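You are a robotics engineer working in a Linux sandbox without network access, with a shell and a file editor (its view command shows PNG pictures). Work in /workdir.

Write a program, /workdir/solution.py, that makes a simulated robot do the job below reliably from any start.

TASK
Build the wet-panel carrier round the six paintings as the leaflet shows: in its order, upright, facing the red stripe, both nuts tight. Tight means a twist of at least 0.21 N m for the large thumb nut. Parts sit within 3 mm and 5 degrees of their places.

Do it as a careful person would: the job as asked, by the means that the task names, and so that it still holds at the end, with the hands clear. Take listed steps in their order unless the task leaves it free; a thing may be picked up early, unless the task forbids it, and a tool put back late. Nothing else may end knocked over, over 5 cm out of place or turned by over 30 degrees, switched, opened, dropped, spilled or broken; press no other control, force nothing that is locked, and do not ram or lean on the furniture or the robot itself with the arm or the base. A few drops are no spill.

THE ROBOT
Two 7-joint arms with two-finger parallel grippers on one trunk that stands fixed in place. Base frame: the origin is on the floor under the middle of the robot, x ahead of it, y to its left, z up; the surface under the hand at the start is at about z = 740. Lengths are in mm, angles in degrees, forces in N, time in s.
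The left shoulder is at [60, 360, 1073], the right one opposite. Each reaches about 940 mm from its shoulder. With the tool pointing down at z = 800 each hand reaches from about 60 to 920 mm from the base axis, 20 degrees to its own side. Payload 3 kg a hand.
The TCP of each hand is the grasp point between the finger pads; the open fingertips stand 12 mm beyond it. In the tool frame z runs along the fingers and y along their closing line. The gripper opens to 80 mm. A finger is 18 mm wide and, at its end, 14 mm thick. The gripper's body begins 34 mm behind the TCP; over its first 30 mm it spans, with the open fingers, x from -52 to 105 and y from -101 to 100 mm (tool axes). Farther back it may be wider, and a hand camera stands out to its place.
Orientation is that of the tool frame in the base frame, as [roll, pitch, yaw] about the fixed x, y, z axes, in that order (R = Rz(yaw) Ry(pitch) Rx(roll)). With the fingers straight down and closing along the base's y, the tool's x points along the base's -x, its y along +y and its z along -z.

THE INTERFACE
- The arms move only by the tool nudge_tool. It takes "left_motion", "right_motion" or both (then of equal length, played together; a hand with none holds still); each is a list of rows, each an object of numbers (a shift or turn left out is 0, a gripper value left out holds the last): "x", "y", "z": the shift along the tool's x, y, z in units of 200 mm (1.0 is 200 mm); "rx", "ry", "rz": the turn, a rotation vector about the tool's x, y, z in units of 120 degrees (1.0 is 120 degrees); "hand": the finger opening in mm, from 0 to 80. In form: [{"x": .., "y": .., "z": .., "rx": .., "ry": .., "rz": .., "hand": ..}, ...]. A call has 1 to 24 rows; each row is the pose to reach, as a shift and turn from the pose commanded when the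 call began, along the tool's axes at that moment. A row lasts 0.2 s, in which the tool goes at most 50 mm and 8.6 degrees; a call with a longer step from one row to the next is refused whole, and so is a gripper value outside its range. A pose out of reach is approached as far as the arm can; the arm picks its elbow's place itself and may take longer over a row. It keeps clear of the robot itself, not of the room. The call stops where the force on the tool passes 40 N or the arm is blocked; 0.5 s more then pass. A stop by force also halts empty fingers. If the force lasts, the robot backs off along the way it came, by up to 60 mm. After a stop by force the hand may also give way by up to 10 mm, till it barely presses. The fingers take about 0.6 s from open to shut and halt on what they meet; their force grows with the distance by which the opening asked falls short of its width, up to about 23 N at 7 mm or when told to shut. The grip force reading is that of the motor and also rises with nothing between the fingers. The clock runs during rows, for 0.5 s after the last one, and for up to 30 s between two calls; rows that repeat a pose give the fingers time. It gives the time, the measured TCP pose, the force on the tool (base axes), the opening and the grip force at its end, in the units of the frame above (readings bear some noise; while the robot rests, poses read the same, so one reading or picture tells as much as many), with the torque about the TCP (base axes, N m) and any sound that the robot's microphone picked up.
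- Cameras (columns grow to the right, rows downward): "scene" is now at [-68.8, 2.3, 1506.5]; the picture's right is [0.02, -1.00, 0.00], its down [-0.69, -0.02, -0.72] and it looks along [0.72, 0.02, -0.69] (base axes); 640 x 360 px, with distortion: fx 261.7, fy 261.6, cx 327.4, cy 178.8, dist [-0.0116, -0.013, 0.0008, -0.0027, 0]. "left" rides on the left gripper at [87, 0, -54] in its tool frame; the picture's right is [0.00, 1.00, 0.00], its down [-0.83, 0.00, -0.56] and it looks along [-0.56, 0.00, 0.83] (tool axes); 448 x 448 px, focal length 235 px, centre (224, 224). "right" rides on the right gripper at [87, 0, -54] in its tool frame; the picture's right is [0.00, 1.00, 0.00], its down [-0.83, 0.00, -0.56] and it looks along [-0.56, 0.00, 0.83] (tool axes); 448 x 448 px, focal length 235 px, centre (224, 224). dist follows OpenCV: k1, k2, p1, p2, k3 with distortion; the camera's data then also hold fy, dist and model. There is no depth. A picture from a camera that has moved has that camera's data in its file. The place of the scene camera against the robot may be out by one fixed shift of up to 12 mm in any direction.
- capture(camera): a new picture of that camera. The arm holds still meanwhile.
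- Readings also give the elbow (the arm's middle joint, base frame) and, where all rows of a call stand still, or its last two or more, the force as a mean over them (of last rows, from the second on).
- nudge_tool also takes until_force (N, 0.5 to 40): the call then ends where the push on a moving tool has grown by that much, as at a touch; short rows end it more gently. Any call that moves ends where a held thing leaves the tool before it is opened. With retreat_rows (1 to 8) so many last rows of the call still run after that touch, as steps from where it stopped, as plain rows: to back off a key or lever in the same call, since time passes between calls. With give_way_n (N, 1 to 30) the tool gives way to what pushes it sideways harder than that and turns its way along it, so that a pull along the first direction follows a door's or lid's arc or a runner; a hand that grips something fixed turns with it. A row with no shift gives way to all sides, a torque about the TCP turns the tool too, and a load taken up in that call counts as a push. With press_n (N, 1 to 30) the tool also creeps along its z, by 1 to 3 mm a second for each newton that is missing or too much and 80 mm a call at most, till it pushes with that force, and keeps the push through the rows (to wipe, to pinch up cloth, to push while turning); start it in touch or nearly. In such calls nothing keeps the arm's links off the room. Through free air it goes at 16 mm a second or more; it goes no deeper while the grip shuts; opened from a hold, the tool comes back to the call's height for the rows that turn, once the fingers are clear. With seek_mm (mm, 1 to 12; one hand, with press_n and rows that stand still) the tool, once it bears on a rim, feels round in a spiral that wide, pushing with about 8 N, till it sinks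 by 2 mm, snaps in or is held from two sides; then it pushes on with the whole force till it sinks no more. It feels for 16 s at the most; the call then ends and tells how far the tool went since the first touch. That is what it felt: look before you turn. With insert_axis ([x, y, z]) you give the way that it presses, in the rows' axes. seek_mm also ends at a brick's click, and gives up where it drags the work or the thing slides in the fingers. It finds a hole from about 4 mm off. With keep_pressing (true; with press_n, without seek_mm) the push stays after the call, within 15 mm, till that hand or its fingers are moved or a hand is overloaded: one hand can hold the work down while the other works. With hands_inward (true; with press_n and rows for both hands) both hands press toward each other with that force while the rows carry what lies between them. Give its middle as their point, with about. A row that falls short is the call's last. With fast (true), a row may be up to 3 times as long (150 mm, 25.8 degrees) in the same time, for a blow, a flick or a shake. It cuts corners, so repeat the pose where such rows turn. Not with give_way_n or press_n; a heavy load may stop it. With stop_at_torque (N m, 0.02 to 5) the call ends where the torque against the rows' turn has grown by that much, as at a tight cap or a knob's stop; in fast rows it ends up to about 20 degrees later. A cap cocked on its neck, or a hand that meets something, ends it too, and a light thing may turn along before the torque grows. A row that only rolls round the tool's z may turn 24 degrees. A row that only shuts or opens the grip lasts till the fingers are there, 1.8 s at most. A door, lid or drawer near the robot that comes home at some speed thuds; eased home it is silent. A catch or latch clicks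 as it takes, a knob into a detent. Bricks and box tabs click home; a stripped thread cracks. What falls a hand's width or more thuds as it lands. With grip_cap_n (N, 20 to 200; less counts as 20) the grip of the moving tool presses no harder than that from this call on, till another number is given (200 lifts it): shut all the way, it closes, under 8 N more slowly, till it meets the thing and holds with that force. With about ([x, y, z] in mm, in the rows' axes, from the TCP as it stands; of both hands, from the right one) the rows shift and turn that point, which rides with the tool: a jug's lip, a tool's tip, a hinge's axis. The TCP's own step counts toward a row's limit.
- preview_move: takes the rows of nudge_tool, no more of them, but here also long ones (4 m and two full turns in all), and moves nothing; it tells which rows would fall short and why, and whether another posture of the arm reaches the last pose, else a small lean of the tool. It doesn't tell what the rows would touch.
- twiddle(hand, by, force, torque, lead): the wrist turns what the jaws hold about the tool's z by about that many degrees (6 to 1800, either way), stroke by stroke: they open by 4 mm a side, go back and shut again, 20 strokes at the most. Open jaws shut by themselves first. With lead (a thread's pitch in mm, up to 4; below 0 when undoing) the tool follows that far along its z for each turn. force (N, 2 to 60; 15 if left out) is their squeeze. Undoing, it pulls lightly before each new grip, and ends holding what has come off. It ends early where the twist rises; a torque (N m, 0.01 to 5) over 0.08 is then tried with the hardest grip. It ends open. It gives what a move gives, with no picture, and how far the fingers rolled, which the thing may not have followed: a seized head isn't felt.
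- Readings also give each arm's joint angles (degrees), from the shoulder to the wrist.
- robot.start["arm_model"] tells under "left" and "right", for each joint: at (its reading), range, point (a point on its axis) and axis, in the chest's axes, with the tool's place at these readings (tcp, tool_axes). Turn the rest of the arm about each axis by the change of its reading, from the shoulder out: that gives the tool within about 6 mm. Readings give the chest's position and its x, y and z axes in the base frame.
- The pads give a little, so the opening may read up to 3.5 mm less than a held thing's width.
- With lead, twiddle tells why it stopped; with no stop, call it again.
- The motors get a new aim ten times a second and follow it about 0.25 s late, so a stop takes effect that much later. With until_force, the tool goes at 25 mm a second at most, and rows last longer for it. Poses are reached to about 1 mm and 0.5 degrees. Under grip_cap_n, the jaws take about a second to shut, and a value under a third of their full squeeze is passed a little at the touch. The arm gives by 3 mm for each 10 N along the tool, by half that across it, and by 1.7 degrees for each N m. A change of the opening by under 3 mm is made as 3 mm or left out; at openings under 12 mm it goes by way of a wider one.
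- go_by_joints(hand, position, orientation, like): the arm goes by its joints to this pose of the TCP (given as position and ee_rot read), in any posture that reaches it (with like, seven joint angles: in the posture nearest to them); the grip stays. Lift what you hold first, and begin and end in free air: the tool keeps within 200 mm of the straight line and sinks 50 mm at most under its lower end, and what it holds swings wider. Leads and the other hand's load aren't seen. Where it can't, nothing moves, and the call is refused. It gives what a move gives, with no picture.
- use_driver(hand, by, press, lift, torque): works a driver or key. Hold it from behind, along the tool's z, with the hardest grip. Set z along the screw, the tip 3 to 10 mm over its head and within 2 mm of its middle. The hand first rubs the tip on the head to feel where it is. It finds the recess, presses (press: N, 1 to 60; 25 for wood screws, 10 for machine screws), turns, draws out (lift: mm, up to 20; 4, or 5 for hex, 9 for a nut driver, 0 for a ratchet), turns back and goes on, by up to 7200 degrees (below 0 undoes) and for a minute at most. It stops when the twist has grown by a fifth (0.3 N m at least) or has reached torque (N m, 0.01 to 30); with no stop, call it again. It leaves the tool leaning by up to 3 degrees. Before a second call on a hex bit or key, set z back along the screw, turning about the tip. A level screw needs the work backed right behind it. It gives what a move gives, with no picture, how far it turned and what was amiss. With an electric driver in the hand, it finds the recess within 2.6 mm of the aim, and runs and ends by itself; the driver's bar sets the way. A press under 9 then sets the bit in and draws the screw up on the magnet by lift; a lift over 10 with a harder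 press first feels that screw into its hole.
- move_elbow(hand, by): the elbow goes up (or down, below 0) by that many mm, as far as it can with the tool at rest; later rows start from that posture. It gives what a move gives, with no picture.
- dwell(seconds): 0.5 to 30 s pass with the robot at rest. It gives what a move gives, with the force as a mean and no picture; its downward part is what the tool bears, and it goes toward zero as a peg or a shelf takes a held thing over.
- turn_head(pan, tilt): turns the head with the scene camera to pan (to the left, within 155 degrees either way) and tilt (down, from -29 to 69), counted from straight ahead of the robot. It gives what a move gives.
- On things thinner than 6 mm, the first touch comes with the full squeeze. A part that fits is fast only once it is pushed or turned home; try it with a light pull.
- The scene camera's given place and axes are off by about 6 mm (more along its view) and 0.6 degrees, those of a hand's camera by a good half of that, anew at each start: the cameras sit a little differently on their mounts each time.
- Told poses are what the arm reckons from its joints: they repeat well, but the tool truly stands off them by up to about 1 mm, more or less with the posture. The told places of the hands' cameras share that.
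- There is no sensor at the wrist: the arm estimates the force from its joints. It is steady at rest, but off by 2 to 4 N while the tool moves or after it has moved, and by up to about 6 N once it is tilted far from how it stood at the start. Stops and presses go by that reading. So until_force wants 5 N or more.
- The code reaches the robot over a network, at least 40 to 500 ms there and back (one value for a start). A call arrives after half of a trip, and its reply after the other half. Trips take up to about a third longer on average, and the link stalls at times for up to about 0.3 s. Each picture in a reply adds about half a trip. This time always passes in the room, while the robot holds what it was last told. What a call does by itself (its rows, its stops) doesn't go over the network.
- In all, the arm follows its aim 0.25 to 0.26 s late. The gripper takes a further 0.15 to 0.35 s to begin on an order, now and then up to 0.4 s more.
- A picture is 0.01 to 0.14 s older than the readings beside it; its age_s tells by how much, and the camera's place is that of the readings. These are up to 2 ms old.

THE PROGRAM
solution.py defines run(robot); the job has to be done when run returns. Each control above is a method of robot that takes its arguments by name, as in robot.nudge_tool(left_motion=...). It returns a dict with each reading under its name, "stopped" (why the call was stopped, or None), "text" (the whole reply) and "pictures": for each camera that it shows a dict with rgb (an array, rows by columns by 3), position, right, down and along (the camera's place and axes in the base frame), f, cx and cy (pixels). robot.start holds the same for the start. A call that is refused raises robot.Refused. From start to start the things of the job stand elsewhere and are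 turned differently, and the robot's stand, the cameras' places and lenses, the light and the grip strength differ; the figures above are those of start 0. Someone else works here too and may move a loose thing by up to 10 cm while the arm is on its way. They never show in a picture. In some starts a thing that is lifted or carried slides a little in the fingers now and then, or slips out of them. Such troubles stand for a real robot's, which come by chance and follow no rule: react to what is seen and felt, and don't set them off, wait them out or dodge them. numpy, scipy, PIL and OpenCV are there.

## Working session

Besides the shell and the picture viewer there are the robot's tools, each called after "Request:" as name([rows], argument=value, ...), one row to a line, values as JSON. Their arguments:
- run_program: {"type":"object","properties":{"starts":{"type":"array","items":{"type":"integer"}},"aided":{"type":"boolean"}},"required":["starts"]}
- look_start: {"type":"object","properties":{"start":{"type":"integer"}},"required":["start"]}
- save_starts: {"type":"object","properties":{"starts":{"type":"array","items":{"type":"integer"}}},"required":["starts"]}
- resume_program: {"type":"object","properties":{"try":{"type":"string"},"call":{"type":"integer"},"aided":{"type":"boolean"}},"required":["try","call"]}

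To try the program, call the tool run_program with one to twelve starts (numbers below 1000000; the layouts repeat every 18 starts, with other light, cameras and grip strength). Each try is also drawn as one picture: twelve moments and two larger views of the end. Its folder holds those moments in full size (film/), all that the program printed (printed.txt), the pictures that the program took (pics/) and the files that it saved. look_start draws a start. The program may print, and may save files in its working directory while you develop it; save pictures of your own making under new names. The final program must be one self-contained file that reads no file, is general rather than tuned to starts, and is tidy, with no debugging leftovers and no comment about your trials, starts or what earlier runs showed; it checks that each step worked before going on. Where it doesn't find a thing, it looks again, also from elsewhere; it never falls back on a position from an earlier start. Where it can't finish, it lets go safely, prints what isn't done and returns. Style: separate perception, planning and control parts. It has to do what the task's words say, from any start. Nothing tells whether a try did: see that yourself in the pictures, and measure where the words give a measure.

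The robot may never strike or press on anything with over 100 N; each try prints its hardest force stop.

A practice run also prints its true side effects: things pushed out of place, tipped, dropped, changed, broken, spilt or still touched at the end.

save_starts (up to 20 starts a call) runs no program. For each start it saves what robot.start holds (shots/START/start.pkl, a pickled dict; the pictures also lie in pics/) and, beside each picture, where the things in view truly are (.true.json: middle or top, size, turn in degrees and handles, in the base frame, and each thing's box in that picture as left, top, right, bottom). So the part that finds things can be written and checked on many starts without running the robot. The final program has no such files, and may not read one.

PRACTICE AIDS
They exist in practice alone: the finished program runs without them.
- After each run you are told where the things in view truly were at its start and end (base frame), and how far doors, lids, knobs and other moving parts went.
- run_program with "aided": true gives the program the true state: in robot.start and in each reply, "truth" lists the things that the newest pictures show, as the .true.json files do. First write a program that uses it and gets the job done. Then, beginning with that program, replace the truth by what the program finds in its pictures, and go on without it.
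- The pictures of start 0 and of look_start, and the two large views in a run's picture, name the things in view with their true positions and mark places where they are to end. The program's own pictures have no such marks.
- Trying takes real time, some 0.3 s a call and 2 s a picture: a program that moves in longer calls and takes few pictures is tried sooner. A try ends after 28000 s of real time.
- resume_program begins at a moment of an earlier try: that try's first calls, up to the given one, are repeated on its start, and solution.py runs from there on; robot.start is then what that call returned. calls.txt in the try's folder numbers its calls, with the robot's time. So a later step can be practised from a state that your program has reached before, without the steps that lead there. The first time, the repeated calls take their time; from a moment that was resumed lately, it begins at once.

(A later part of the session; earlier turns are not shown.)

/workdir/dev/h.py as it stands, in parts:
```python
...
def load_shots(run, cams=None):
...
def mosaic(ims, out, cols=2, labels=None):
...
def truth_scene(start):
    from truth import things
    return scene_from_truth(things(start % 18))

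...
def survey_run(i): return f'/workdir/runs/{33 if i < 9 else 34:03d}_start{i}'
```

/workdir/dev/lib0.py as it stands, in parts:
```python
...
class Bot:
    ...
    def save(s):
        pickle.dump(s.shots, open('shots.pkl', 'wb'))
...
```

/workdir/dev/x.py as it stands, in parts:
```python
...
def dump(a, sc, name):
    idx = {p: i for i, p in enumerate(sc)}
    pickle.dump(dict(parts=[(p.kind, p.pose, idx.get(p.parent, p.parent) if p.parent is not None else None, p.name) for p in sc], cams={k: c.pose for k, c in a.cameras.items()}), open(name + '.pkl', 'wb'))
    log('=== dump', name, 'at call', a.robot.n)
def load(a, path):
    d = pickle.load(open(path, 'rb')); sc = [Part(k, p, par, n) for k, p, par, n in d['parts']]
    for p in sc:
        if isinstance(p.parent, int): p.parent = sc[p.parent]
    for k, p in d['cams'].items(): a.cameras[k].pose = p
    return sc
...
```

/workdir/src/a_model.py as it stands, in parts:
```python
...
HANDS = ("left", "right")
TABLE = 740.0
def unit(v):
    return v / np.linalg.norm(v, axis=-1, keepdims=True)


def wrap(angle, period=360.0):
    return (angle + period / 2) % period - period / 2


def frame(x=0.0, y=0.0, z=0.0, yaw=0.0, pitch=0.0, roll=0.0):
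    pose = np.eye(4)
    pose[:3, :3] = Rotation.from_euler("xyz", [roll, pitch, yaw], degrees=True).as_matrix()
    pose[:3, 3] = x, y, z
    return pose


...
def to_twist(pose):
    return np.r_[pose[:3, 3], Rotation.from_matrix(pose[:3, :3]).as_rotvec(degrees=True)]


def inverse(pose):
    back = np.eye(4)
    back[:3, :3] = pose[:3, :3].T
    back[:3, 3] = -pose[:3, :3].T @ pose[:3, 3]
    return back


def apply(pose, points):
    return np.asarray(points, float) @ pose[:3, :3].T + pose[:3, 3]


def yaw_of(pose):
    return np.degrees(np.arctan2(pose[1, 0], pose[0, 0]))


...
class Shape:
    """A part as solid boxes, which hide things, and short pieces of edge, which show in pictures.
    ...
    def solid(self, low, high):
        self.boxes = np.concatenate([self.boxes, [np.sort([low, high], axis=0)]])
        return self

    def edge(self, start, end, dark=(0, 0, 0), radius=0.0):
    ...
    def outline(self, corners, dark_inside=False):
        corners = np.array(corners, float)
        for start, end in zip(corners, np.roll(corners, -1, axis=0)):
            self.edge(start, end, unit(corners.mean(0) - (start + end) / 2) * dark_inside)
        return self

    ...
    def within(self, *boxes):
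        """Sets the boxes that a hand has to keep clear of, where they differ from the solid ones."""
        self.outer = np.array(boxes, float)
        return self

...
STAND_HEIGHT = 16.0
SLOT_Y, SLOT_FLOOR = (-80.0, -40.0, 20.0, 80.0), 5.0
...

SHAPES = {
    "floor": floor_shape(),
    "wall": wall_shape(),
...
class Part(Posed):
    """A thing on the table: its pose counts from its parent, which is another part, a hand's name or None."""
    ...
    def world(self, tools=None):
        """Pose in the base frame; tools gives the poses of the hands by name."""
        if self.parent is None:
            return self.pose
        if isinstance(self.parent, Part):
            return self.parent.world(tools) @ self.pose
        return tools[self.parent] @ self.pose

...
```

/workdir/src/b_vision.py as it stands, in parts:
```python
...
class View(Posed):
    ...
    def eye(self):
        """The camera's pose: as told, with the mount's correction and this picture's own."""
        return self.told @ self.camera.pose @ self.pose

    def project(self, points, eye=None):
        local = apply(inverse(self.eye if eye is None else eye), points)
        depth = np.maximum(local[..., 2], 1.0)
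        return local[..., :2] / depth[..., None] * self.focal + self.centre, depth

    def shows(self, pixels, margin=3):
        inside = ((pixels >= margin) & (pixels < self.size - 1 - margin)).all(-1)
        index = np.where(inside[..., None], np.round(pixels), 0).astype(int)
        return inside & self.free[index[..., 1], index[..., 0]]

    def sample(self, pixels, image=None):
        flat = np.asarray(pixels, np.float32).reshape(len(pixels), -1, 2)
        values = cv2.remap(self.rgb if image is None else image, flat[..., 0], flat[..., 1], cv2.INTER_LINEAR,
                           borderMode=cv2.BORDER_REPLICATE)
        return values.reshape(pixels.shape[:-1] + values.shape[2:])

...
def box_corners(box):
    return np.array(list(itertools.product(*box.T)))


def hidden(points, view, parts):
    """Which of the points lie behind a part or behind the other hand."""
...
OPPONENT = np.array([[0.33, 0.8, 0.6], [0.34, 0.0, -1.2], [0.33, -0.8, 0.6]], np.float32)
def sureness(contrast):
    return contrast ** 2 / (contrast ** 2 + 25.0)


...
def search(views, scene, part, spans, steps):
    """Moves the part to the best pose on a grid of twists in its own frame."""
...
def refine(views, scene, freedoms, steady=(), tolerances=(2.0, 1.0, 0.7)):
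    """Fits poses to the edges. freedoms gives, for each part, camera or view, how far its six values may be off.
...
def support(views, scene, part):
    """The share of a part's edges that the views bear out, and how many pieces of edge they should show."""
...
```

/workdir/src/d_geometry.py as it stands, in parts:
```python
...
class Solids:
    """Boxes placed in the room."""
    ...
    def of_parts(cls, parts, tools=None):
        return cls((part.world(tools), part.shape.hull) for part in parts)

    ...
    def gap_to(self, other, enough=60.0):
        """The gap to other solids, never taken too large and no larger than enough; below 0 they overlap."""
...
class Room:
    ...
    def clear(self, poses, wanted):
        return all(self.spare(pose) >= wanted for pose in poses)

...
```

View /workdir/tmp/a.png

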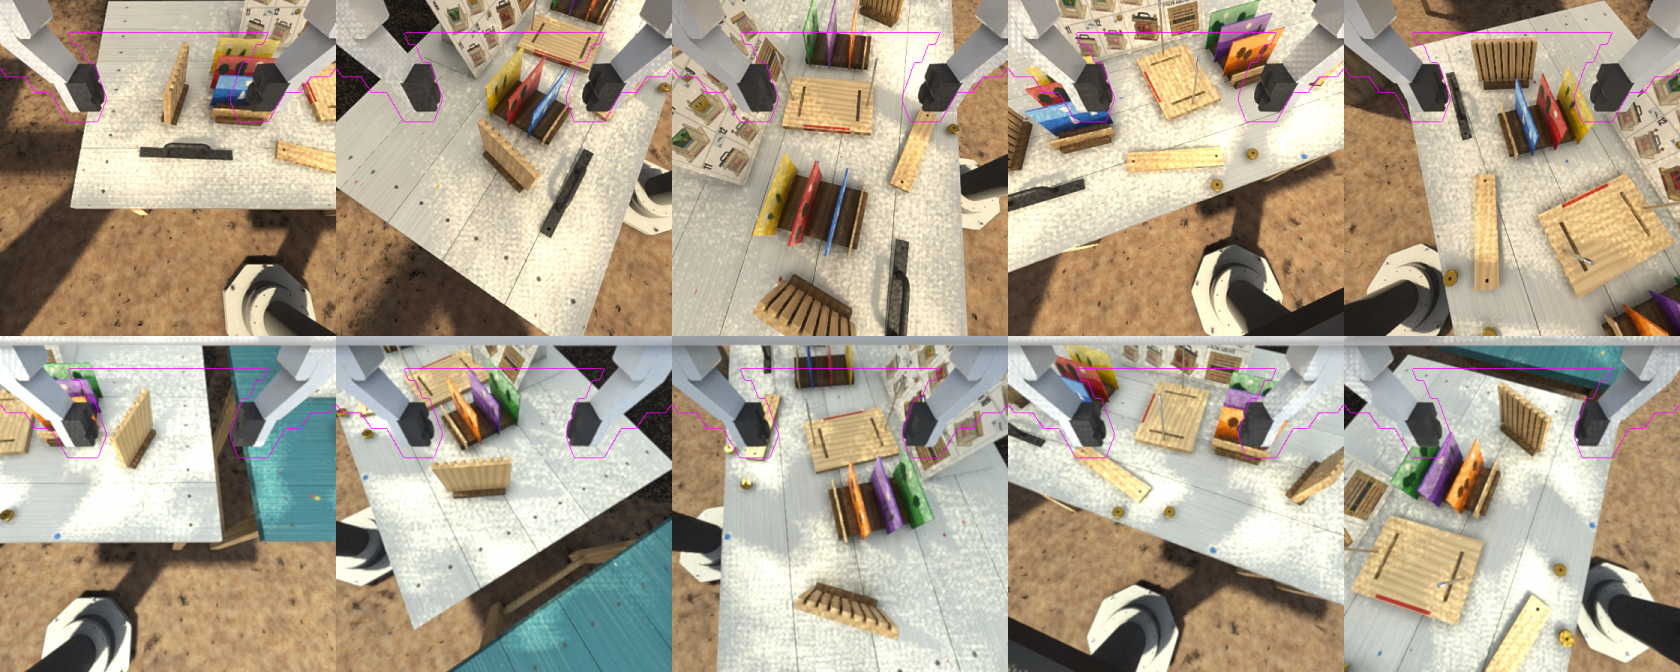

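```bash
cd /workdir/dev && cat > t16.py <<'E'
from h import *
L={3:(941,54,-102),11:(994,117,-86),15:(948,305,-91),16:(877,1,-89)}
def calib(i):
    V,cams=load_shots(survey_run(i)); sc=truth_scene(i)
    fr={p:(1,1,0,0,0,1) for p in sc}; fr.update({cams[h]:(3,3,3,.4,.4,.4) for h in HANDS}); fr[cams['scene']]=(8,8,8,.7,.7,.7)
    refine(V,sc,fr,tolerances=(4,3,2,1)); return V,cams,sc
if __name__=='__main__':
  ims=[]
  for i in (16,3):
    V,cams,sc=calib(i); P=frame(L[i][0],L[i][1],TABLE,L[i][2])
    best=[]
    u,w=np.meshgrid(np.arange(-200,200,3.),np.arange(20,270,3.))
    for y0 in np.arange(-105,-60,3):
      for lean in np.arange(16,36,2):
        Q=apply(P@frame(0,y0,0,roll=-lean),np.stack([u,0*u,w],-1)); A=[];M=[]
        for v in V:
            px,d=v.project(Q); g=v.sample(px).mean(-1); g=g-cv2.GaussianBlur(g,(0,0),4); m=v.shows(px); A.append(np.tanh(g/15)*m); M.append(m)
        A=np.array(A); best.append((((A.sum(0)**2-(A**2).sum(0))).sum(),y0,lean))
    print(i,sorted(best)[-3:]); _,y0,lean=max(best)
    u,w=np.meshgrid(np.arange(-230,230,1.),np.arange(320,-20,-1.))
    Q=apply(P@frame(0,y0,0,roll=-lean),np.stack([u,0*u,w],-1))
    for k in (0,3,8):
        px,d=V[k].project(Q); im=(V[k].sample(px)*V[k].shows(px)[...,None]).astype(np.uint8).copy()
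        for t in range(0,320,50): cv2.line(im,(0,320-t),(10,320-t),(255,0,0),1)
        for t in range(-200,201,50): cv2.line(im,(230+t,330),(230+t,340),(255,0,0),1)
        ims.append(im)
  for p in [p for p in sc if p.kind=='painting']:
    row=[]
    u,w=np.meshgrid(np.arange(-75,75,1.),np.arange(100,0,-1.))
    for side in (-1,1):
        Q=apply(p.pose,np.stack([u,0*u+side*2.2,w],-1))
        vis=[(v.shows(v.project(Q)[0]).ravel()&~hidden(Q.reshape(-1,3),v,sc)).mean()*abs(unit(apply(inverse(p.pose),v.eye[:3,3]))[1]) for v in V[1:]]
        v=V[1+int(np.argmax(vis))]; row.append(v.sample(v.project(Q)[0]).astype(np.uint8))
    L.setdefault('r',[]).append(np.vstack(row))
  mosaic(ims,'../tmp/a.png',3); a=np.array(Image.open('../tmp/a.png')); r=np.hstack(L['r']); b=np.zeros((200,a.shape[1],3),np.uint8); b[:,:900]=r; Image.fromarray(np.vstack([a,b])).save('../tmp/a.png')
E
python t16.py
```

```text
16 [(np.float32(130218.016), np.int64(-105), np.int64(34)), (np.float32(139328.53), np.int64(-99), np.int64(30)), (np.float32(140985.86), np.int64(-102), np.int64(32))]
3 [(np.float32(53748.902), np.int64(-99), np.int64(30)), (np.float32(54940.152), np.int64(-102), np.int64(32)), (np.float32(55669.65), np.int64(-105), np.int64(34))]
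```

View /workdir/tmp/a.png

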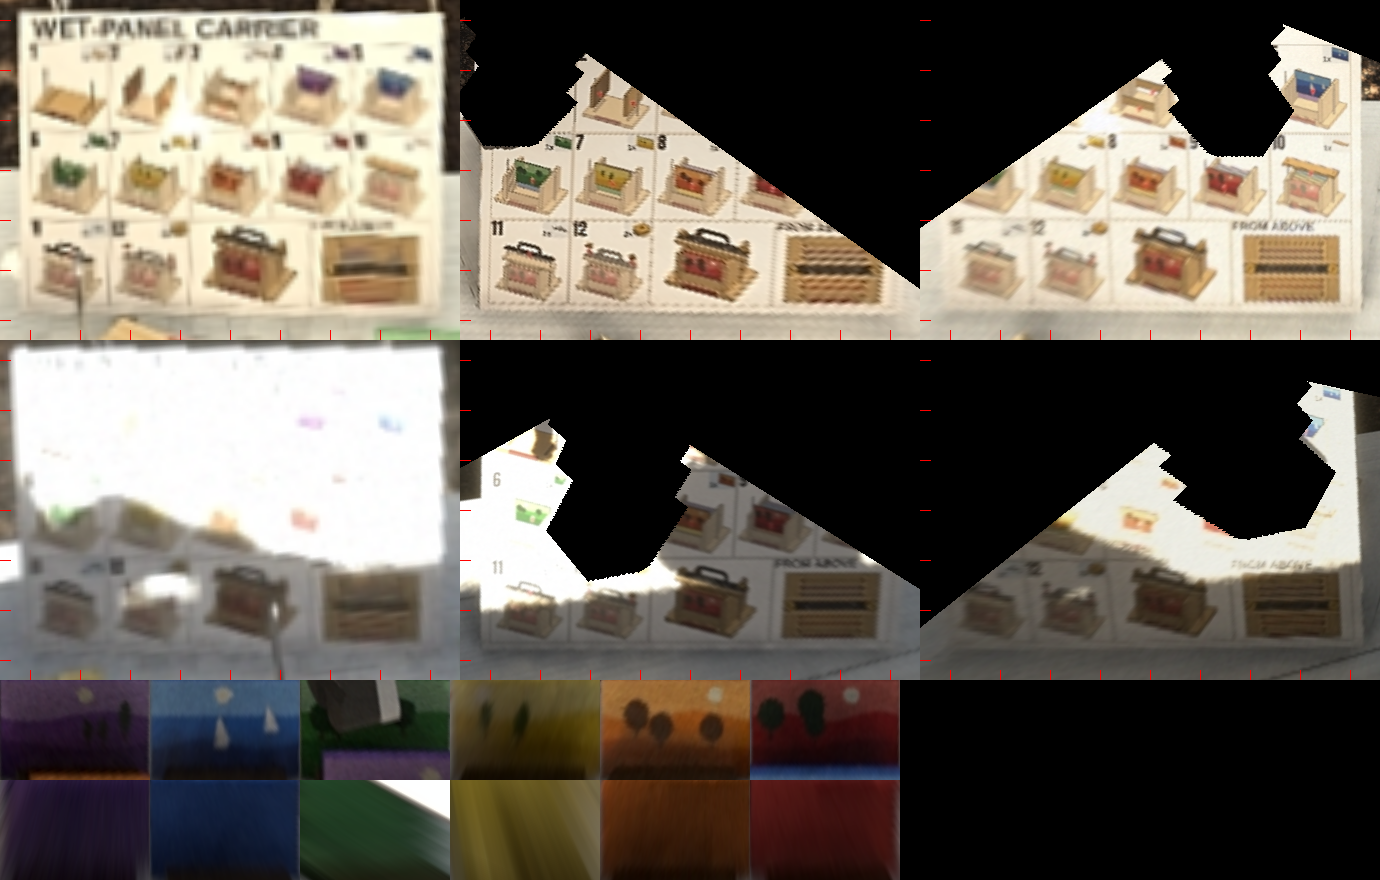

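```bash
cd /workdir && python - <<'E'
s=open('src/a_model.py').read()
s=s.replace('''SHAPES = {
''','''def leaflet_shape():
    sheet, shape = frame(0, -97, 0, roll=-30), Shape()
    for x0, x1, low, high in ((-210, 210, 8, 305), (93, 190, 18, 85)):
        shape.outline(apply(sheet, [(x0, 0, low), (x1, 0, low), (x1, 0, high), (x0, 0, high)]))
    for height in (100, 188):
        shape.edge(*apply(sheet, [(-200, 0, height), (200, 0, height)]))
    steps = apply(sheet, np.linspace(0, 310, 9)[:, None] * Z)
    for lower, upper in zip(steps, steps[1:]):
        shape.solid((-208, upper[1] + 2, lower[2]), (208, 97, upper[2] - 6))
    return shape.within(*[((-214, lower[1], lower[2]), (214, 97, upper[2])) for lower, upper in zip(steps, steps[1:])])


SHAPES = {
    "leaflet": leaflet_shape(),
''')
open('src/a_model.py','w').write(s)
E
cat > src/c_finding.py <<'E'


# =====================================================================================
# Perception: finding the things on the table
# =====================================================================================

class Overhead:
    """The level edges that several views agree on, as maps seen from above, one for each height.

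    A cell holds an edge's strength times the cosine and sine of twice its direction, so clutter cancels out.
    """

    CELL = 3.0

    def __init__(self, views, low, high, known, farthest=750.0):
        self.views, self.low, self.farthest = views, np.array(low, float), farthest
        self.count = np.ceil((np.array(high) - low) / self.CELL).astype(int)
        self.masks = [uncovered(view, known).astype(np.float32) for view in views]
        self.levels = {}

    def level(self, height):
        if height not in self.levels:
            xs, ys = np.meshgrid(*[low + (np.arange(2 * count) - 0.5) * self.CELL / 2
                                   for low, count in zip(self.low, self.count)], indexing="ij")
            points = np.stack([xs, ys, np.full(xs.shape, TABLE + height)], -1)
            total, weights = 0.0, 0.6
            for view, mask in zip(self.views, self.masks):
                pixels, depth = view.project(points)
                distance = np.linalg.norm(points - view.eye[:3, 3], axis=-1)
                weight = view.sample(pixels, mask) * view.shows(pixels) * np.clip((self.farthest - distance) / 250, 0, 1)
                total = total + weight[..., None] * self._directions(view.sample(pixels), depth / view.focal[0])
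                weights = weights + weight
            agreed = cv2.resize((total / weights[..., None]).astype(np.float32), tuple(self.count[::-1]),
                                interpolation=cv2.INTER_AREA)
            self.levels[height] = cv2.GaussianBlur(agreed, (0, 0), 0.6) - 0.7 * cv2.GaussianBlur(agreed, (0, 0), 3.5)
        return self.levels[height]

    def _directions(self, image, pixel_size):
        smooth = cv2.GaussianBlur(image @ OPPONENT, (0, 0), 0.7)
        along_x, along_y = (cv2.Sobel(smooth, cv2.CV_32F, *order, scale=0.125) for order in ((0, 1), (1, 0)))
        xx, yy, xy = ((a * b).sum(-1) for a, b in ((along_x, along_x), (along_y, along_y), (along_x, along_y)))
        contrast = np.sqrt((xx + yy) * 150 / (np.abs(smooth[..., 0]) + 25)) * pixel_size / (self.CELL / 2)
        return np.stack([yy - xx, -2 * xy], -1) * (sureness(contrast / 1.6) / (xx + yy + 1e-6))[..., None]

    def likely_poses(self, group, count, yaws):
        """The poses on the table at which the top edges of a group of parts fit best, the best first."""
        middles, directions = top_edges(group)
        heights = np.round(middles[:, 2])
        pad = int(np.linalg.norm(middles[:, :2], axis=1).max() / self.CELL) + 2
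        maps = {height: np.pad(self.level(height), ((pad, pad), (pad, pad), (0, 0))) for height in set(heights)}
        peaks = []
        for yaw in yaws:
            cells = np.round(apply(frame(yaw=yaw), middles)[:, :2] / self.CELL).astype(int) + pad
            score, answers = np.zeros(self.count, np.float32), {}
            for (i, j), height, direction in zip(cells, heights, directions):
                if (height, direction) not in answers:
                    twice = np.radians(2 * (direction + yaw))
                    answers[height, direction] = maps[height] @ np.array([np.cos(twice), np.sin(twice)], np.float32)
                score += answers[height, direction][i:i + self.count[0], j:j + self.count[1]]
            tops = np.argwhere(score >= cv2.dilate(score, np.ones((7, 7), np.uint8)))
            tops = tops[np.argsort(-score[tuple(tops.T)])[:count]]
            peaks += [(score[i, j] / len(cells), *(self.low + np.array([i, j]) * self.CELL), yaw) for i, j in tops]
        chosen = []
        for peak in sorted(peaks, reverse=True):
            if all(np.hypot(peak[1] - x, peak[2] - y) > 14 or abs(wrap(peak[3] - yaw)) > 15 for _, x, y, yaw in chosen):
                chosen.append(peak)
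            if len(chosen) == count:
                break
        return [(score, frame(x, y, TABLE, yaw)) for score, x, y, yaw in chosen]


def uncovered(view, parts):
    """The pixels of a view that show neither the fingers nor one of the parts."""
    mask = np.zeros(view.free.shape, np.uint8)
    for part in parts:
        for box in part.shape.boxes if part.kind == "leaflet" else part.shape.hull:
            pixels, depth = view.project(apply(part.world(view.tools), box_corners(box)))
            if depth.min() > 20:
                cv2.fillConvexPoly(mask, cv2.convexHull(np.round(pixels).astype(np.int32)), 1)
    return view.free & (cv2.dilate(mask, np.ones((3, 3), np.uint8)) == 0)


def top_edges(group):
    """Middles and directions of the level pieces of edge that show from above, in the frame of the first part."""
    poses = [inverse(group[0].world()) @ part.world() for part in group]
    solids = np.concatenate([np.sort(apply(pose, part.shape.boxes), axis=1) for pose, part in zip(poses, group)])
    middles, directions = [], []
    for pose, part in zip(poses, group):
        for piece in part.shape.pieces[np.abs(part.shape.pieces[:, 5]) < 0.1]:
            along = pose[:3, :3] @ piece[3:6]
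            across = np.cross(along, Z)
            middle = apply(pose, piece[:3]) + piece[10] * across
            probes = middle + [[-1.5], [1.5]] * across + (0.5 + abs(piece[10])) * Z
            covered = (probes[:, None] < solids[:, 1]).all(2) & (probes[:, None, :2] > solids[:, 0, :2]).all(2)
            if not covered.any():
                middles.append(middle)
                directions.append(np.round(np.degrees(np.arctan2(along[1], along[0]))) % 180)
    return np.array(middles), np.array(directions)


def new_group(kind):
    """A thing as it stands at the start: the part that is on the table, followed by those that it holds."""
    base = Part(kind, frame(z=TABLE))
    if kind == "stand":
        return [base, Part("wall", frame(z=STAND_HEIGHT), base)]
    if kind == "rack":
        return [base] + [Part("painting" if slot else "guard", frame(0, y, SLOT_FLOOR), base) for slot, y in enumerate(SLOT_Y)]
    return [base]
E
cat > dev/t17.py <<'E'
from h import *
import time
np.seterr(all='ignore')
LO,HI=(300,-620),(1020,760)
for i in map(int,sys.argv[1:]):
    V,cams=load_shots(survey_run(i)); sc=truth_scene(i); t=time.time()
    o=Overhead(V[1:],LO,HI,[]); out=[]
    for kind,yaws in (('rack',range(0,360,4)),('floor',range(0,180,4)),('stand',range(0,180,4)),('handle',range(0,180,4)),('bar',range(0,180,4)),('nut',[0])):
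        c=o.likely_poses(new_group(kind),6,yaws)
        ok=lambda P: any(np.linalg.norm(P[:2,3]-p.pose[:2,3])<10 and (kind=='nut' or abs(wrap(yaw_of(P)-yaw_of(p.pose),360 if kind=='rack' else 180))<6) for p in sc if p.kind==kind)
        out.append(kind+' '+' '.join(('*' if ok(P) else '')+'%.0f'%(100*s) for s,P in c))
    print(i,' | '.join(out),'t%.0f'%(time.time()-t))
E
cd dev; export OMP_NUM_THREADS=1 OPENBLAS_NUM_THREADS=1; (python t17.py 0 1 2 3 4 5 6 7 8 > ../tmp/o1 2>&1 &  python t17.py 9 10 11 12 13 14 15 16 17 > ../tmp/o2 2>&1; wait); cat ../tmp/o1 ../tmp/o2
```

```text
0 rack *26 20 *19 17 16 16 | floor *27 12 12 11 11 11 | stand 12 12 11 11 11 *11 | handle *24 19 15 14 14 14 | bar 17 16 16 15 15 15 | nut *26 *25 17 15 13 13 t8
1 rack *22 18 17 *16 15 14 | floor *19 10 10 10 9 9 | stand 11 11 11 10 10 10 | handle *20 13 13 13 13 12 | bar *18 16 16 16 15 15 | nut *18 *17 11 11 10 10 t8
2 rack *18 12 *12 12 11 11 | floor *14 10 9 9 9 9 | stand *11 10 10 9 9 9 | handle *15 15 13 12 12 12 | bar *16 15 15 14 14 13 | nut *23 *19 14 11 10 10 t9
3 rack *22 *19 16 15 13 13 | floor *24 12 12 12 11 11 | stand *18 14 13 13 13 13 | handle *22 16 15 14 14 14 | bar 17 16 16 15 *14 14 | nut *27 *22 14 12 12 11 t8
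4 rack *22 *18 16 15 14 14 | floor *23 11 10 10 9 9 | stand *12 11 *10 10 9 9 | handle *26 19 15 15 14 14 | bar *22 18 16 15 15 15 | nut *29 *16 16 15 15 11 t8
5 rack *23 18 17 *16 15 15 | floor *25 15 13 12 11 10 | stand 12 11 11 11 10 10 | handle *21 17 17 17 16 15 | bar *18 15 14 14 14 14 | nut *28 *25 12 9 9 9 t9
6 rack *29 *22 20 19 18 18 | floor *26 12 12 12 11 11 | stand *13 12 11 11 10 10 | handle *22 17 16 15 15 14 | bar 18 18 17 17 17 17 | nut *28 *25 18 15 13 12 t9
7 rack *19 *19 13 13 13 13 | floor *21 13 11 11 11 11 | stand 10 10 10 10 9 9 | handle *19 15 14 13 13 13 | bar *20 15 14 14 14 13 | nut *25 *23 15 12 11 11 t9
8 rack *20 *16 15 15 13 13 | floor *20 12 11 11 10 10 | stand *12 12 11 9 9 9 | handle *20 16 15 15 15 14 | bar *18 16 16 16 16 16 | nut *23 *20 12 11 10 10 t9
9 rack *24 *22 17 16 16 14 | floor *21 12 11 11 11 11 | stand 12 12 12 12 11 *10 | handle *25 18 16 15 15 14 | bar *22 19 19 18 17 17 | nut *30 *24 15 14 13 12 t8
10 rack *25 *24 21 19 18 18 | floor *20 11 11 11 11 10 | stand *14 12 11 11 11 11 | handle *31 22 18 16 14 13 | bar *26 17 16 15 14 14 | nut *31 *29 15 13 13 11 t9
11 rack *23 *19 17 16 15 15 | floor *23 11 11 10 10 9 | stand *14 13 12 12 11 11 | handle *23 19 18 17 16 16 | bar *25 16 15 14 13 13 | nut *32 *29 16 16 12 11 t9
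12 rack *24 *23 16 15 15 15 | floor *27 *18 13 12 11 11 | stand 11 11 10 10 10 10 | handle *26 22 19 16 15 14 | bar *21 18 16 15 15 15 | nut *33 *23 18 14 10 10 t8
13 rack *28 20 *18 15 15 15 | floor *26 13 13 13 13 12 | stand 11 11 10 10 10 10 | handle *30 23 23 19 19 18 | bar *21 18 17 17 17 16 | nut *31 *27 14 13 11 10 t8
14 rack *25 *22 *22 18 17 16 | floor *26 14 13 12 11 11 | stand 11 11 11 11 10 10 | handle *28 17 17 17 17 17 | bar *22 15 15 15 15 15 | nut *22 *19 17 14 11 11 t9
15 rack *27 22 *21 18 14 14 | floor *33 16 16 14 12 11 | stand *13 *13 11 11 11 11 | handle *27 17 16 16 15 15 | bar *26 16 16 16 15 15 | nut *28 *28 16 13 13 11 t9
16 rack *25 *20 19 17 17 16 | floor *25 13 11 11 10 9 | stand 11 11 *11 11 10 10 | handle 18 18 18 17 17 17 | bar *24 17 17 16 16 16 | nut *38 *28 13 11 11 9 t9
17 rack *25 20 19 *17 15 15 | floor *21 12 12 11 10 10 | stand 11 10 *10 10 9 9 | handle *25 17 13 13 13 13 | bar *24 18 17 16 16 16 | nut *29 *20 13 13 11 10 t9
```

```bash
cd /workdir && python - <<'E'
s=open('src/c_finding.py').read()
s=s.replace('''            if not covered.any():
''','''            if not covered.any() and piece[6] > SHORTEST_EDGE.get(part.kind, 0):
''')
s=s.replace('''def top_edges(group):''','''SHORTEST_EDGE = {"wall": 6.2}


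def top_edges(group):''')
s+='''

ON_TABLE = np.array([1.0, 1, 0, 0, 0, 1])
MOUNT_SLACK = {"left": (3, 3, 3, 0.4, 0.4, 0.4), "right": (3, 3, 3, 0.4, 0.4, 0.4), "scene": (8, 8, 8, 0.7, 0.7, 0.7)}
VIEW_SLACK = (0.5, 0.5, 0.5, 0.06, 0.06, 0.06)
TURNS = {"nut": [0], "rack": range(0, 360, 4), "leaflet": range(-130, -49, 2)}


def group_support(views, scene, group):
    shares, amounts = np.array([support(views, scene, part) for part in group]).T
    return shares @ amounts / (amounts.sum() + 0.1 * len(group[0].shape.pieces))


def try_pose(views, known, group, pose, tolerances):
    """Fits a group near a pose. Returns how well the views bear it out there."""
    base, scene = group[0], known + group
    base.pose = pose
    turn = base.kind != "nut"
    search(views, scene, base, (5, 5, 0, 0, 0, 4 * turn), (1.25, 1.25, 1, 1, 1, 1))
    refine(views, scene, {base: (3, 3, 0, 0, 0, 2 * turn)}, tolerances=tolerances)
    return group_support(views, scene, group)


def find(kind, views, known, overhead, tries=5, tolerances=(1.5,)):
    """The best answer for one thing of a kind, as a group of parts, and how well it is borne out."""
    group, taken = new_group(kind), Solids.of_parts([part for part in known if part.holder is None])
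    answers = []
    for _, pose in overhead.likely_poses(group, 6 * tries, TURNS.get(kind, range(0, 180, 4))):
        group[0].pose = pose
        if Solids.of_parts(group).gap_to(taken) > -5 and len(answers) < tries * (1 + (kind == "stand")):
            for flip in (0, 180) if kind == "stand" else (0,):
                answers.append((try_pose(views, known, group, pose @ frame(yaw=flip), tolerances), group[0].pose))
    DEBUG.append((kind, answers))
    share, group[0].pose = max(answers, key=lambda answer: answer[0], default=(0.0, frame()))
    return group, share
DEBUG = []
'''
open('src/c_finding.py','w').write(s)
E
cat > dev/t17.py <<'E'
from h import *
import time
LO,HI=(300,-620),(1020,760)
for i in map(int,sys.argv[1:]):
    V,cams=load_shots(survey_run(i)); sc=truth_scene(i); t=time.time(); H=V[1:]
    known=[]; DEBUG.clear()
    for kind in ('floor','rack','rack','cal','handle','stand','stand','bar','nut','nut'):
        if kind=='cal':
            fr={p:4*ON_TABLE for p in known if p.parent is None}; fr.update({c:MOUNT_SLACK[n] for n,c in cams.items()}); refine(V,known,fr,tolerances=(4,3,2,1)); continue
        g,s=find(kind,H,known,Overhead(H,LO,HI,known)); known+=g
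    out=[]
    for kind,ans in DEBUG:
        ok=lambda P: any(np.linalg.norm(P[:2,3]-p.pose[:2,3])<6 and (kind=='nut' or abs(wrap(yaw_of(P)-yaw_of(p.pose),360 if kind in('rack','stand') else 180))<4) for p in sc if p.kind==kind)
        good=[(s,k) for k,(s,P) in enumerate(ans) if ok(P)]; bad=max([s for s,P in ans if not ok(P)],default=0); g=max(good,default=(0,-1))
        out.append('%s %2.0f@%d/%2.0f%s'%(kind,100*g[0],g[1],100*bad,' !!' if bad>g[0] else ''))
    print(i,' | '.join(out),'t%.0f'%(time.time()-t),flush=True)
E
cat > dev/par.sh <<'E'
#!/bin/bash
cd /workdir/dev; export OMP_NUM_THREADS=1 OPENBLAS_NUM_THREADS=1
python "$@" 0 1 2 3 4 5 6 7 8 > ../tmp/o1 2>&1 &
python "$@" 9 10 11 12 13 14 15 16 17 > ../tmp/o2 2>&1; wait; cat ../tmp/o1 ../tmp/o2
E
chmod +x dev/par.sh; sed -i '/^VIEW_SLACK/d' dev/h.py dev/x.py; dev/par.sh t17.py
```

```text
0 floor 52@0/36 | rack 69@0/59 | rack 57@0/54 | handle 72@0/60 | stand 83@1/70 | stand 79@6/64 | bar 80@1/36 | nut 64@0/30 | nut 60@0/30 t24
1 floor 57@0/43 | rack 62@0/53 | rack 43@0/46 !! | handle 82@0/44 | stand 83@3/70 | stand  0@-1/41 !! | bar 85@0/66 | nut 74@0/50 | nut  0@-1/50 !! t25
2 floor  0@-1/43 !! | rack 58@0/45 | rack 41@0/39 | handle 77@0/57 | stand 83@3/64 | stand 65@0/55 | bar 81@0/67 | nut 77@0/31 | nut 74@0/31 t26
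3 floor 51@0/30 | rack 56@0/45 | rack 43@0/36 | handle 69@0/51 | stand 80@0/67 | stand  0@-1/18 !! | bar 59@0/45 | nut 67@1/37 | nut 63@0/37 t26
4 floor 46@0/32 | rack 65@0/59 | rack 46@0/42 | handle 78@0/58 | stand 85@0/67 | stand 79@1/66 | bar 85@0/60 | nut 74@0/34 | nut 69@0/44 t25
5 floor 41@1/49 !! | rack 55@3/49 | rack 54@0/49 | handle 70@0/56 | stand 85@0/70 | stand 80@1/62 | bar 80@0/36 | nut 72@0/35 | nut 65@0/30 t25
6 floor 47@0/32 | rack 53@0/52 | rack 46@0/45 | handle 78@0/62 | stand 82@0/74 | stand 81@1/70 | bar 78@0/50 | nut 69@1/35 | nut 67@0/35 t25
7 floor 50@0/37 | rack 56@1/51 | rack 51@0/47 | handle 77@0/56 | stand 86@1/68 | stand 85@0/64 | bar 84@0/58 | nut 74@1/23 | nut 73@0/29 t25
8 floor 42@0/41 | rack 50@0/50 !! | rack  0@-1/48 !! | handle 73@0/62 | stand 86@3/71 | stand 75@0/62 | bar 80@0/59 | nut 74@0/30 | nut 66@0/33 t25
9 floor 48@0/25 | rack 55@1/45 | rack 53@0/45 | handle 77@0/51 | stand 88@0/69 | stand 86@1/62 | bar 75@0/51 | nut 76@1/30 | nut 74@0/30 t24
10 floor 56@0/30 | rack 70@0/50 | rack 59@0/49 | handle 67@0/42 | stand 77@1/67 | stand  0@-1/33 !! | bar  0@-1/39 !! | nut 70@1/41 | nut 69@0/41 t25
11 floor 44@0/37 | rack 53@1/45 | rack 50@0/42 | handle 70@0/63 | stand 78@2/65 | stand 65@1/65 | bar 85@0/64 | nut 67@0/32 | nut 64@0/32 t25
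12 floor 53@0/36 | rack 59@0/50 | rack 50@0/45 | handle 80@0/66 | stand 87@1/75 | stand 83@0/62 | bar 80@0/60 | nut 76@0/20 | nut 68@0/22 t25
13 floor 48@0/31 | rack 68@0/58 | rack  0@-1/45 !! | handle 83@0/67 | stand 90@0/74 | stand  0@-1/36 !! | bar  0@-1/42 !! | nut 79@1/44 | nut 74@0/44 t25
14 floor 49@0/42 | rack 60@0/54 | rack 54@0/54 !! | handle 87@0/59 | stand 88@0/72 | stand 86@1/69 | bar 85@0/61 | nut 81@0/45 | nut 76@0/45 t25
15 floor 57@0/36 | rack 77@0/60 | rack 56@0/39 | handle 75@0/44 | stand 78@1/68 | stand  0@-1/33 !! | bar  0@-1/36 !! | nut 69@0/45 | nut 63@0/45 t24
16 floor 53@0/37 | rack 66@0/59 | rack  0@-1/52 !! | handle 74@0/53 | stand 82@4/60 | stand 88@9/69 | bar 82@0/58 | nut 75@0/48 | nut 74@0/48 t26
17 floor  0@-1/48 !! | rack 69@0/60 | rack  0@-1/54 !! | handle 80@0/63 | stand 86@1/73 | stand 86@0/65 | bar 82@0/63 | nut 77@1/41 | nut 75@0/41 t26
```

```bash
cd /workdir && cat > dev/t18.py <<'E'
from h import *
for i in map(int,sys.argv[1:]):
    V,cams=load_shots(survey_run(i)); sc=truth_scene(i); H=V[1:]
    fr={c:MOUNT_SLACK[n] for n,c in cams.items()}
    refine(V,sc,fr,steady=sc,tolerances=(6,4,3,2,1)); fr.update({p:ON_TABLE for p in sc}); refine(V,sc,fr,tolerances=(1,.7))
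    print(i,*[np.round(to_twist(c.pose),1) for c in cams.values()],' '.join('%s%.0f'%(p.kind[0],100*support(H,sc,p)[0]) for p in sc))
    pickle.dump({n:c.pose for n,c in cams.items()},open(f'../tmp/cal{i}.pkl','wb'))
E
dev/par.sh t18.py | sed -e 's/  */ /g' -e 's/\[ /[/g'
```

```text
0 [1.5 1.4 -1.6 -0.1 -0.3 0.2] [-3.2 -5.9 0.2 -0.4 -0.2 -0.1] [4.9 0.6 -5.2 0.4 0.2 -0.1] f84 w85 s89 g82 r86 w82 s80 g76 r78 p88 p87 p88 p92 p82 p90 b85 h78 n67 n66
1 [-2.3 1.4 -1.9 0.2 -0.1 0.3] [3.2 2.6 -2.7 -0.2 0.2 -0.1] [5.6 -3.2 -0.2 0.6 0.8 0.3] f84 w87 s82 g85 r91 w82 s84 g74 r86 p93 p90 p94 p88 p89 p85 b90 h89 n85 n81
2 [-3.9 -2.1 -6. -0. -0.4 0.1] [0.3 4.2 -0.6 0. -0.3 0. ] [2.9 11.9 -4.6 -0.4 0.2 0.2] f81 w88 s73 g89 r87 w62 s84 g77 r90 p94 p90 p89 p86 p86 p85 b88 h89 n89 n86
3 [-2.9 -0.4 2.3 0.3 -0.2 -0. ] [1.9 0.6 4.3 -0.3 0.1 0.3] [-9.4 -3.4 6. 0.3 -0. 0.3] f90 w87 s64 g86 r80 w80 s88 g89 r84 p85 p86 p89 p77 p85 p80 b63 h77 n73 n86
4 [1.1 1.9 1.8 0.3 0.2 0.1] [4.3 -3.7 -0. 0.1 0. 0. ] [2.9 -1. 4.5 0.4 -0.1 -0. ] f88 w84 s80 g83 r83 w89 s79 g91 r77 p89 p87 p90 p90 p87 p84 b92 h87 n86 n84
5 [-1.4 1.7 0.6 -0.3 -0. -0.3] [6.2 0.2 -3.6 -0.2 -0.2 0.1] [-1. 1.2 -3. 0.1 -0.4 0.1] f84 w86 s70 g71 r81 w90 s78 g79 r86 p91 p77 p92 p77 p91 p81 b88 h75 n72 n84
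6 [2.4 0.2 7.1 0.4 -0.3 -0.4] [2.2 -1.8 -6.2 0.3 -0.3 -0.2] [2.8 -0.9 -0.5 -0.2 0.2 0.7] f85 w84 s79 g74 r86 w83 s91 g68 r78 p88 p86 p80 p87 p91 p89 b84 h85 n81 n81
7 [2. -0.7 4.4 0.1 0. 0.5] [-1.8 1.3 1. -0.4 -0.1 -0.1] [-6. -3.7 -6. -0.1 0.1 0.1] f92 w93 s76 g87 r86 w92 s75 g89 r83 p88 p89 p91 p83 p84 p85 b91 h85 n86 n82
8 [3.2 0. 7. -0.1 0.3 -0.2] [-1.1 -2.5 -1.6 0.1 -0.3 0.1] [4.3 -0.9 7.2 0.4 -0.1 0.1] f86 w91 s77 g87 r79 w84 s66 g80 r74 p85 p93 p87 p86 p78 p87 b86 h81 n83 n75
9 [1.7 -2.4 -0.4 0.2 -0.1 -0.3] [-3.9 -1. 6.5 -0.3 0.3 -0.1] [3.3 9.4 -13.2 -0.4 0.3 -0.1] f87 w89 s81 g80 r85 w90 s91 g84 r89 p89 p83 p88 p89 p88 p82 b79 h83 n81 n89
10 [0.9 -0.7 -3. -0.1 -0.1 0. ] [-0.7 2.5 -5.9 0.2 0.2 -0.3] [-4. 4.9 -0.7 0.2 -0.3 0.7] f86 w81 s80 g80 r81 w84 s71 g70 r85 p90 p78 p94 p88 p86 p88 b92 h75 n79 n81
11 [3. -0.1 -2.5 0. 0.3 -0.1] [0.3 -1.4 -2.4 -0.1 -0.3 0.1] [0.2 -4.8 -1.2 -0.1 -0. 0.3] f85 w60 s77 g89 r71 w84 s73 g88 r78 p82 p81 p84 p54 p82 p81 b91 h77 n76 n72
12 [-1.7 -1.9 1.2 0.1 0.1 0.2] [0.6 -2.5 -7. 0.1 0.1 0. ] [4.9 7.3 -2.1 -0.7 0.5 -0.5] f91 w91 s83 g92 r83 w89 s68 g84 r78 p85 p87 p89 p87 p78 p79 b87 h87 n83 n86
13 [-0.6 -0.8 -1.3 0.1 -0.1 -0.1] [-2.7 -0.7 -0.4 0.7 -0.2 0.1] [9.2 -2.5 2.1 0.5 0.4 0.1] f93 w92 s73 g85 r84 w93 s90 g87 r83 p93 p95 p90 p85 p89 p91 b86 h89 n84 n89
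14 [-1.7 -2.1 2.7 -0.1 -0.1 0.1] [-0.4 7.1 6.4 -0.1 0.1 -0.2] [3.8 4.3 -9.9 0.1 -0.4 0.2] f93 w89 s87 g92 r88 w91 s81 g95 r87 p92 p94 p93 p93 p95 p91 b90 h93 n88 n91
15 [-1.4 -2.3 -1.1 -0.3 0. 0.1] [0.9 0.7 7.1 0.1 -0.3 0.2] [-1.5 0.5 2.7 0. 0.2 -0.4] f90 w82 s83 g93 r83 w87 s65 g86 r78 p79 p94 p84 p93 p80 p90 b89 h86 n70 n75
16 [2.6 3.9 2.8 -0.4 -0. -0.1] [1. -2.4 -1.2 -0. 0.1 -0. ] [-0.5 12.8 -3.1 0. 0.8 0.7] f90 w93 s77 g90 r88 w91 s69 g85 r81 p92 p96 p87 p92 p91 p93 b87 h80 n85 n85
17 [0.7 1.1 0.5 0.3 -0.3 -0. ] [1.8 3.7 -0.3 0.3 0.5 -0. ] [-2.1 -9.3 6.9 0.1 -0.1 0.5] f79 w89 s88 g81 r89 w91 s78 g89 r86 p88 p89 p88 p75 p87 p90 b89 h87 n85 n85
```

```bash
cd /workdir && python - <<'E'
s=open('src/c_finding.py').read()
s=s[:s.index('ON_TABLE =')]
s+='''ON_TABLE = np.array([1.0, 1, 0, 0, 0, 1])
MOUNT_SLACK = {"left": (3, 3, 4.5, 0.35, 0.35, 0.35), "right": (3, 3, 4.5, 0.35, 0.35, 0.35), "scene": (6, 7, 7, 0.5, 0.5, 0.5)}
VIEW_SLACK = (0.5, 0.5, 0.5, 0.06, 0.06, 0.06)
TURNS = {"nut": [0], "rack": range(0, 360, 4), "leaflet": range(-130, -49, 2)}


def sliding(part, shift=3.0, turn=2.0):
    """How far the six values of a part that stands on the table may be off."""
    return shift, shift, 0, 0, 0, turn * (part.kind != "nut")


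def group_support(views, scene, group):
    """How well the views bear out a group of parts; its weakest member counts half."""
    shares = []
    for part in group:
        share, amount = support(views, scene, part)
        shares.append((share * amount + 0.3 * 5) / (amount + 5))
    return (np.mean(shares) + min(shares)) / 2


def calibrate(views, scene, tolerances):
    """Fits the cameras' mounts together with the things that stand on the table."""
    freedoms = {part: sliding(part, 4, 3) for part in scene if part.parent is None}
    freedoms.update({view.camera: MOUNT_SLACK[view.camera.name] for view in views})
    refine(views, scene, freedoms, tolerances=tolerances)


def find_floor(views, area):
    """Finds the floor with cameras that aren't calibrated yet, and calibrates them on it."""
    floor, cameras, answers = Part("floor", frame(z=TABLE)), {view.camera for view in views}, []
    for _, floor.pose in Overhead(views, *area, []).likely_poses([floor], 3, range(0, 180, 4)):
        for camera in cameras:
            camera.pose = np.eye(4)
        calibrate(views, [floor], (7, 5, 4, 3, 2, 1))
        answers.append((group_support(views, [floor], [floor]), floor.pose, {camera: camera.pose for camera in cameras}))
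    DEBUG.append(("floor", [a[:2] for a in answers]))
    share, floor.pose, mounts = max(answers, key=lambda answer: answer[0])
    for camera in cameras:
        camera.pose = mounts[camera]
    return floor, share


def find(kind, views, known, overhead, tries=5):
    """The best answer for one thing of a kind, as a group of parts, and how well it is borne out."""
    group, taken = new_group(kind), Solids.of_parts([part for part in known if part.holder is None])
    base, scene, answers = group[0], known + group, []
    flips = (0, 180) if kind == "stand" else (0,)
    for _, pose in overhead.likely_poses(group, 8 * tries, TURNS.get(kind, range(0, 180, 4))):
        for flip in flips:
            base.pose = pose @ frame(yaw=flip)
            if len(answers) < tries * len(flips) and Solids.of_parts(group).gap_to(taken) > -5:
                search(views, scene, base, sliding(base, 5, 4), (1.25, 1.25, 1, 1, 1, 1))
                refine(views, scene, {base: sliding(base)}, tolerances=(1.5,))
                answers.append((group_support(views, scene, group), base.pose))
    DEBUG.append((kind, answers))
    share, base.pose = max(answers, key=lambda answer: answer[0], default=(0.0, frame()))
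    return group, share
DEBUG = []
'''
open('src/c_finding.py','w').write(s)
E
cat > dev/t17.py <<'E'
from h import *
import time
LO,HI=(300,-620),(1020,760)
for i in map(int,sys.argv[1:]):
    V,cams=load_shots(survey_run(i)); sc=truth_scene(i); t=time.time(); H=V[1:]
    DEBUG.clear(); f,s=find_floor(H,(LO,HI)); known=[f]
    for kind in ('rack','rack','handle','stand','stand','bar','nut','nut'):
        g,s=find(kind,H,known,Overhead(H,LO,HI,known),8 if kind=='stand' else 5); known+=g
        if kind in ('rack','handle'): calibrate(H,known,(2,1))
    out=[]
    for kind,ans in DEBUG:
        ok=lambda P: any(np.linalg.norm(P[:2,3]-p.pose[:2,3])<6 and (kind=='nut' or abs(wrap(yaw_of(P)-yaw_of(p.pose),360 if kind in('rack','stand') else 180))<4) for p in sc if p.kind==kind)
        good=[(s,k) for k,(s,P) in enumerate(ans) if ok(P)]; bad=max([s for s,P in ans if not ok(P)],default=0); g=max(good,default=(0,-1))
        out.append('%s %2.0f@%d/%2.0f%s'%(kind[0],100*g[0],min([k for s,k in good],default=-1),100*bad,' !!' if bad>g[0] else ''))
    print(i,' | '.join(out),'t%.0f'%(time.time()-t),flush=True)
E
dev/par.sh t17.py
```

```text
0 f 84@0/46 | r 75@0/47 | r 71@0/44 | h 77@0/64 | s 83@1/71 | s 76@6/65 | b 83@1/40 | n 66@0/34 | n 63@0/36 t27
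1 f 84@0/55 | r 81@0/52 | r 75@0/52 | h 87@0/56 | s 80@3/69 | s 80@3/69 | b 89@0/69 | n 77@0/51 | n 73@0/51 t29
2 f 74@0/30 | r 80@0/41 | r 77@0/39 | h 86@0/64 | s 74@0/65 | s 65@0/58 | b 86@0/71 | n 80@0/35 | n 77@0/36 t29
3 f 89@0/44 | r 80@0/51 | r 76@0/49 | h 74@0/54 | s 79@0/63 | s  0@-1/21 !! | b 62@0/47 | n 72@0/41 | n 66@0/41 t28
4 f 80@0/41 | r 79@0/45 | r 76@0/41 | h 83@0/61 | s 80@0/67 | s 77@1/66 | b 89@0/63 | n 77@0/42 | n 73@0/51 t26
5 f 84@0/42 | r 77@0/50 | r 68@0/50 | h 74@0/60 | s 78@0/70 | s 69@1/63 | b 85@0/41 | n 75@0/38 | n 68@0/35 t27
6 f 85@0/47 | r 72@0/46 | r 69@0/46 | h 83@0/67 | s 82@0/73 | s 78@1/71 | b 82@0/53 | n 73@0/39 | n 71@0/39 t29
7 f 86@0/44 | r 80@0/55 | r 77@0/38 | h 82@0/60 | s 77@1/67 | s 72@0/64 | b 89@0/61 | n 77@0/28 | n 75@0/33 t27
8 f 86@0/43 | r 79@0/50 | r 70@0/42 | h 79@0/67 | s 77@0/72 | s 65@0/61 | b 84@0/62 | n 75@0/40 | n 67@0/40 t30
9 f 79@0/34 | r 82@0/41 | r 75@0/40 | h 82@0/55 | s 86@0/72 | s 79@1/63 | b 78@0/54 | n 79@0/35 | n 76@0/35 t28
10 f 79@0/34 | r 75@0/52 | r 72@0/51 | h 73@0/45 | s 76@1/67 | s  0@-1/33 !! | b  0@-1/43 !! | n 72@0/49 | n 72@0/49 t28
11 f 78@0/38 | r 73@0/51 | r 63@0/48 | h 76@0/68 | s 71@1/65 | s 65@1/65 | b 89@0/67 | n 69@0/38 | n 67@0/38 t29
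12 f 91@0/53 | r 78@0/47 | r 74@0/47 | h 85@0/71 | s 81@1/75 | s 71@0/62 | b 84@0/64 | n 79@0/29 | n 73@0/30 t29
13 f 92@0/42 | r 83@0/50 | r 81@0/43 | h 87@0/71 | s 87@0/74 | s  0@-1/49 !! | b 83@0/61 | n 81@0/54 | n 76@0/54 t27
14 f 92@0/57 | r 86@0/51 | r 81@0/48 | h 92@0/63 | s 83@0/70 | s 81@0/70 | b 89@0/63 | n 84@0/54 | n 79@0/54 t27
15 f 90@0/50 | r 82@0/43 | r 74@0/42 | h 83@0/47 | s 77@1/68 | s  0@-1/32 !! | b  0@-1/41 !! | n 72@0/49 | n 65@0/49 t29
16 f 91@0/44 | r 85@0/52 | r 76@0/51 | h 79@0/57 | s 78@4/70 | s 70@4/60 | b 85@0/61 | n 78@0/55 | n 77@0/55 t28
17 f 73@0/38 | r 81@0/51 | r 67@0/51 | h 84@0/68 | s 84@1/73 | s 77@2/65 | b 88@0/66 | n 80@0/46 | n 76@0/46 t30
```

```bash
cd /workdir/dev && cat >> h.py <<'E'

def calibrated(i):
    V,cams=load_shots(survey_run(i))
    for n,p in pickle.load(open(f'/workdir/tmp/cal{i}.pkl','rb')).items(): cams[n].pose=p
    return V,cams,truth_scene(i)
E
cat > t19.py <<'E'
from h import *
LO,HI=(300,-620),(1020,760); ims=[]
for i in (3,10,13,15):
    V,cams,sc=calibrated(i); H=V[1:]
    o=Overhead(H,LO,HI,[p for p in sc if p.kind not in('wall','stand')])
    c=o.likely_poses(new_group('stand'),200,range(0,180,4))
    for p in [p for p in sc if p.kind=='stand']:
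        print(i,p.pose[:2,3],[(k,round(float(s),3)) for k,(s,P) in enumerate(c) if np.linalg.norm(P[:2,3]-p.pose[:2,3])<10 and abs(wrap(yaw_of(P)-yaw_of(p.pose),180))<6], round(float(c[0][0]),3),round(float(c[20][0]),3))
        for v in H:
            px,d=v.project(p.pose[:3,3]+[0,0,60])
            if v.shows(px) and d<600 and p.pose[1,3]<0:
                im=cv2.getRectSubPix(v.rgb.astype(np.uint8),(170,170),tuple(map(float,px)))[::-1,::-1]; ims.append(im.copy()); cv2.putText(ims[-1],str(i),(4,14),0,.5,(255,0,0))
m,d=top_edges(new_group('stand')); print(np.unique(np.c_[m[:,2],d],axis=0,return_counts=True))
mosaic(ims,'../tmp/a.png',7)
E
python t19.py
```

```text
3 [589. 406.] [(35, 0.109)] 0.238 0.122
3 [ 513. -439.] [(0, 0.238)] 0.238 0.122
10 [719. 607.] [(0, 0.238)] 0.238 0.099
10 [ 882. -231.] [(27, 0.095)] 0.238 0.099
13 [568. 471.] [(78, 0.095)] 0.149 0.115
13 [ 575. -396.] [(0, 0.149)] 0.149 0.115
15 [708. 619.] [(0, 0.2)] 0.2 0.125
15 [ 671. -220.] [(7, 0.143)] 0.2 0.125
(array([[ 16.,   0.],
       [ 16.,  90.],
       [124.,   0.],
       [124.,  90.]]), array([ 4, 28,  4, 30]))
```

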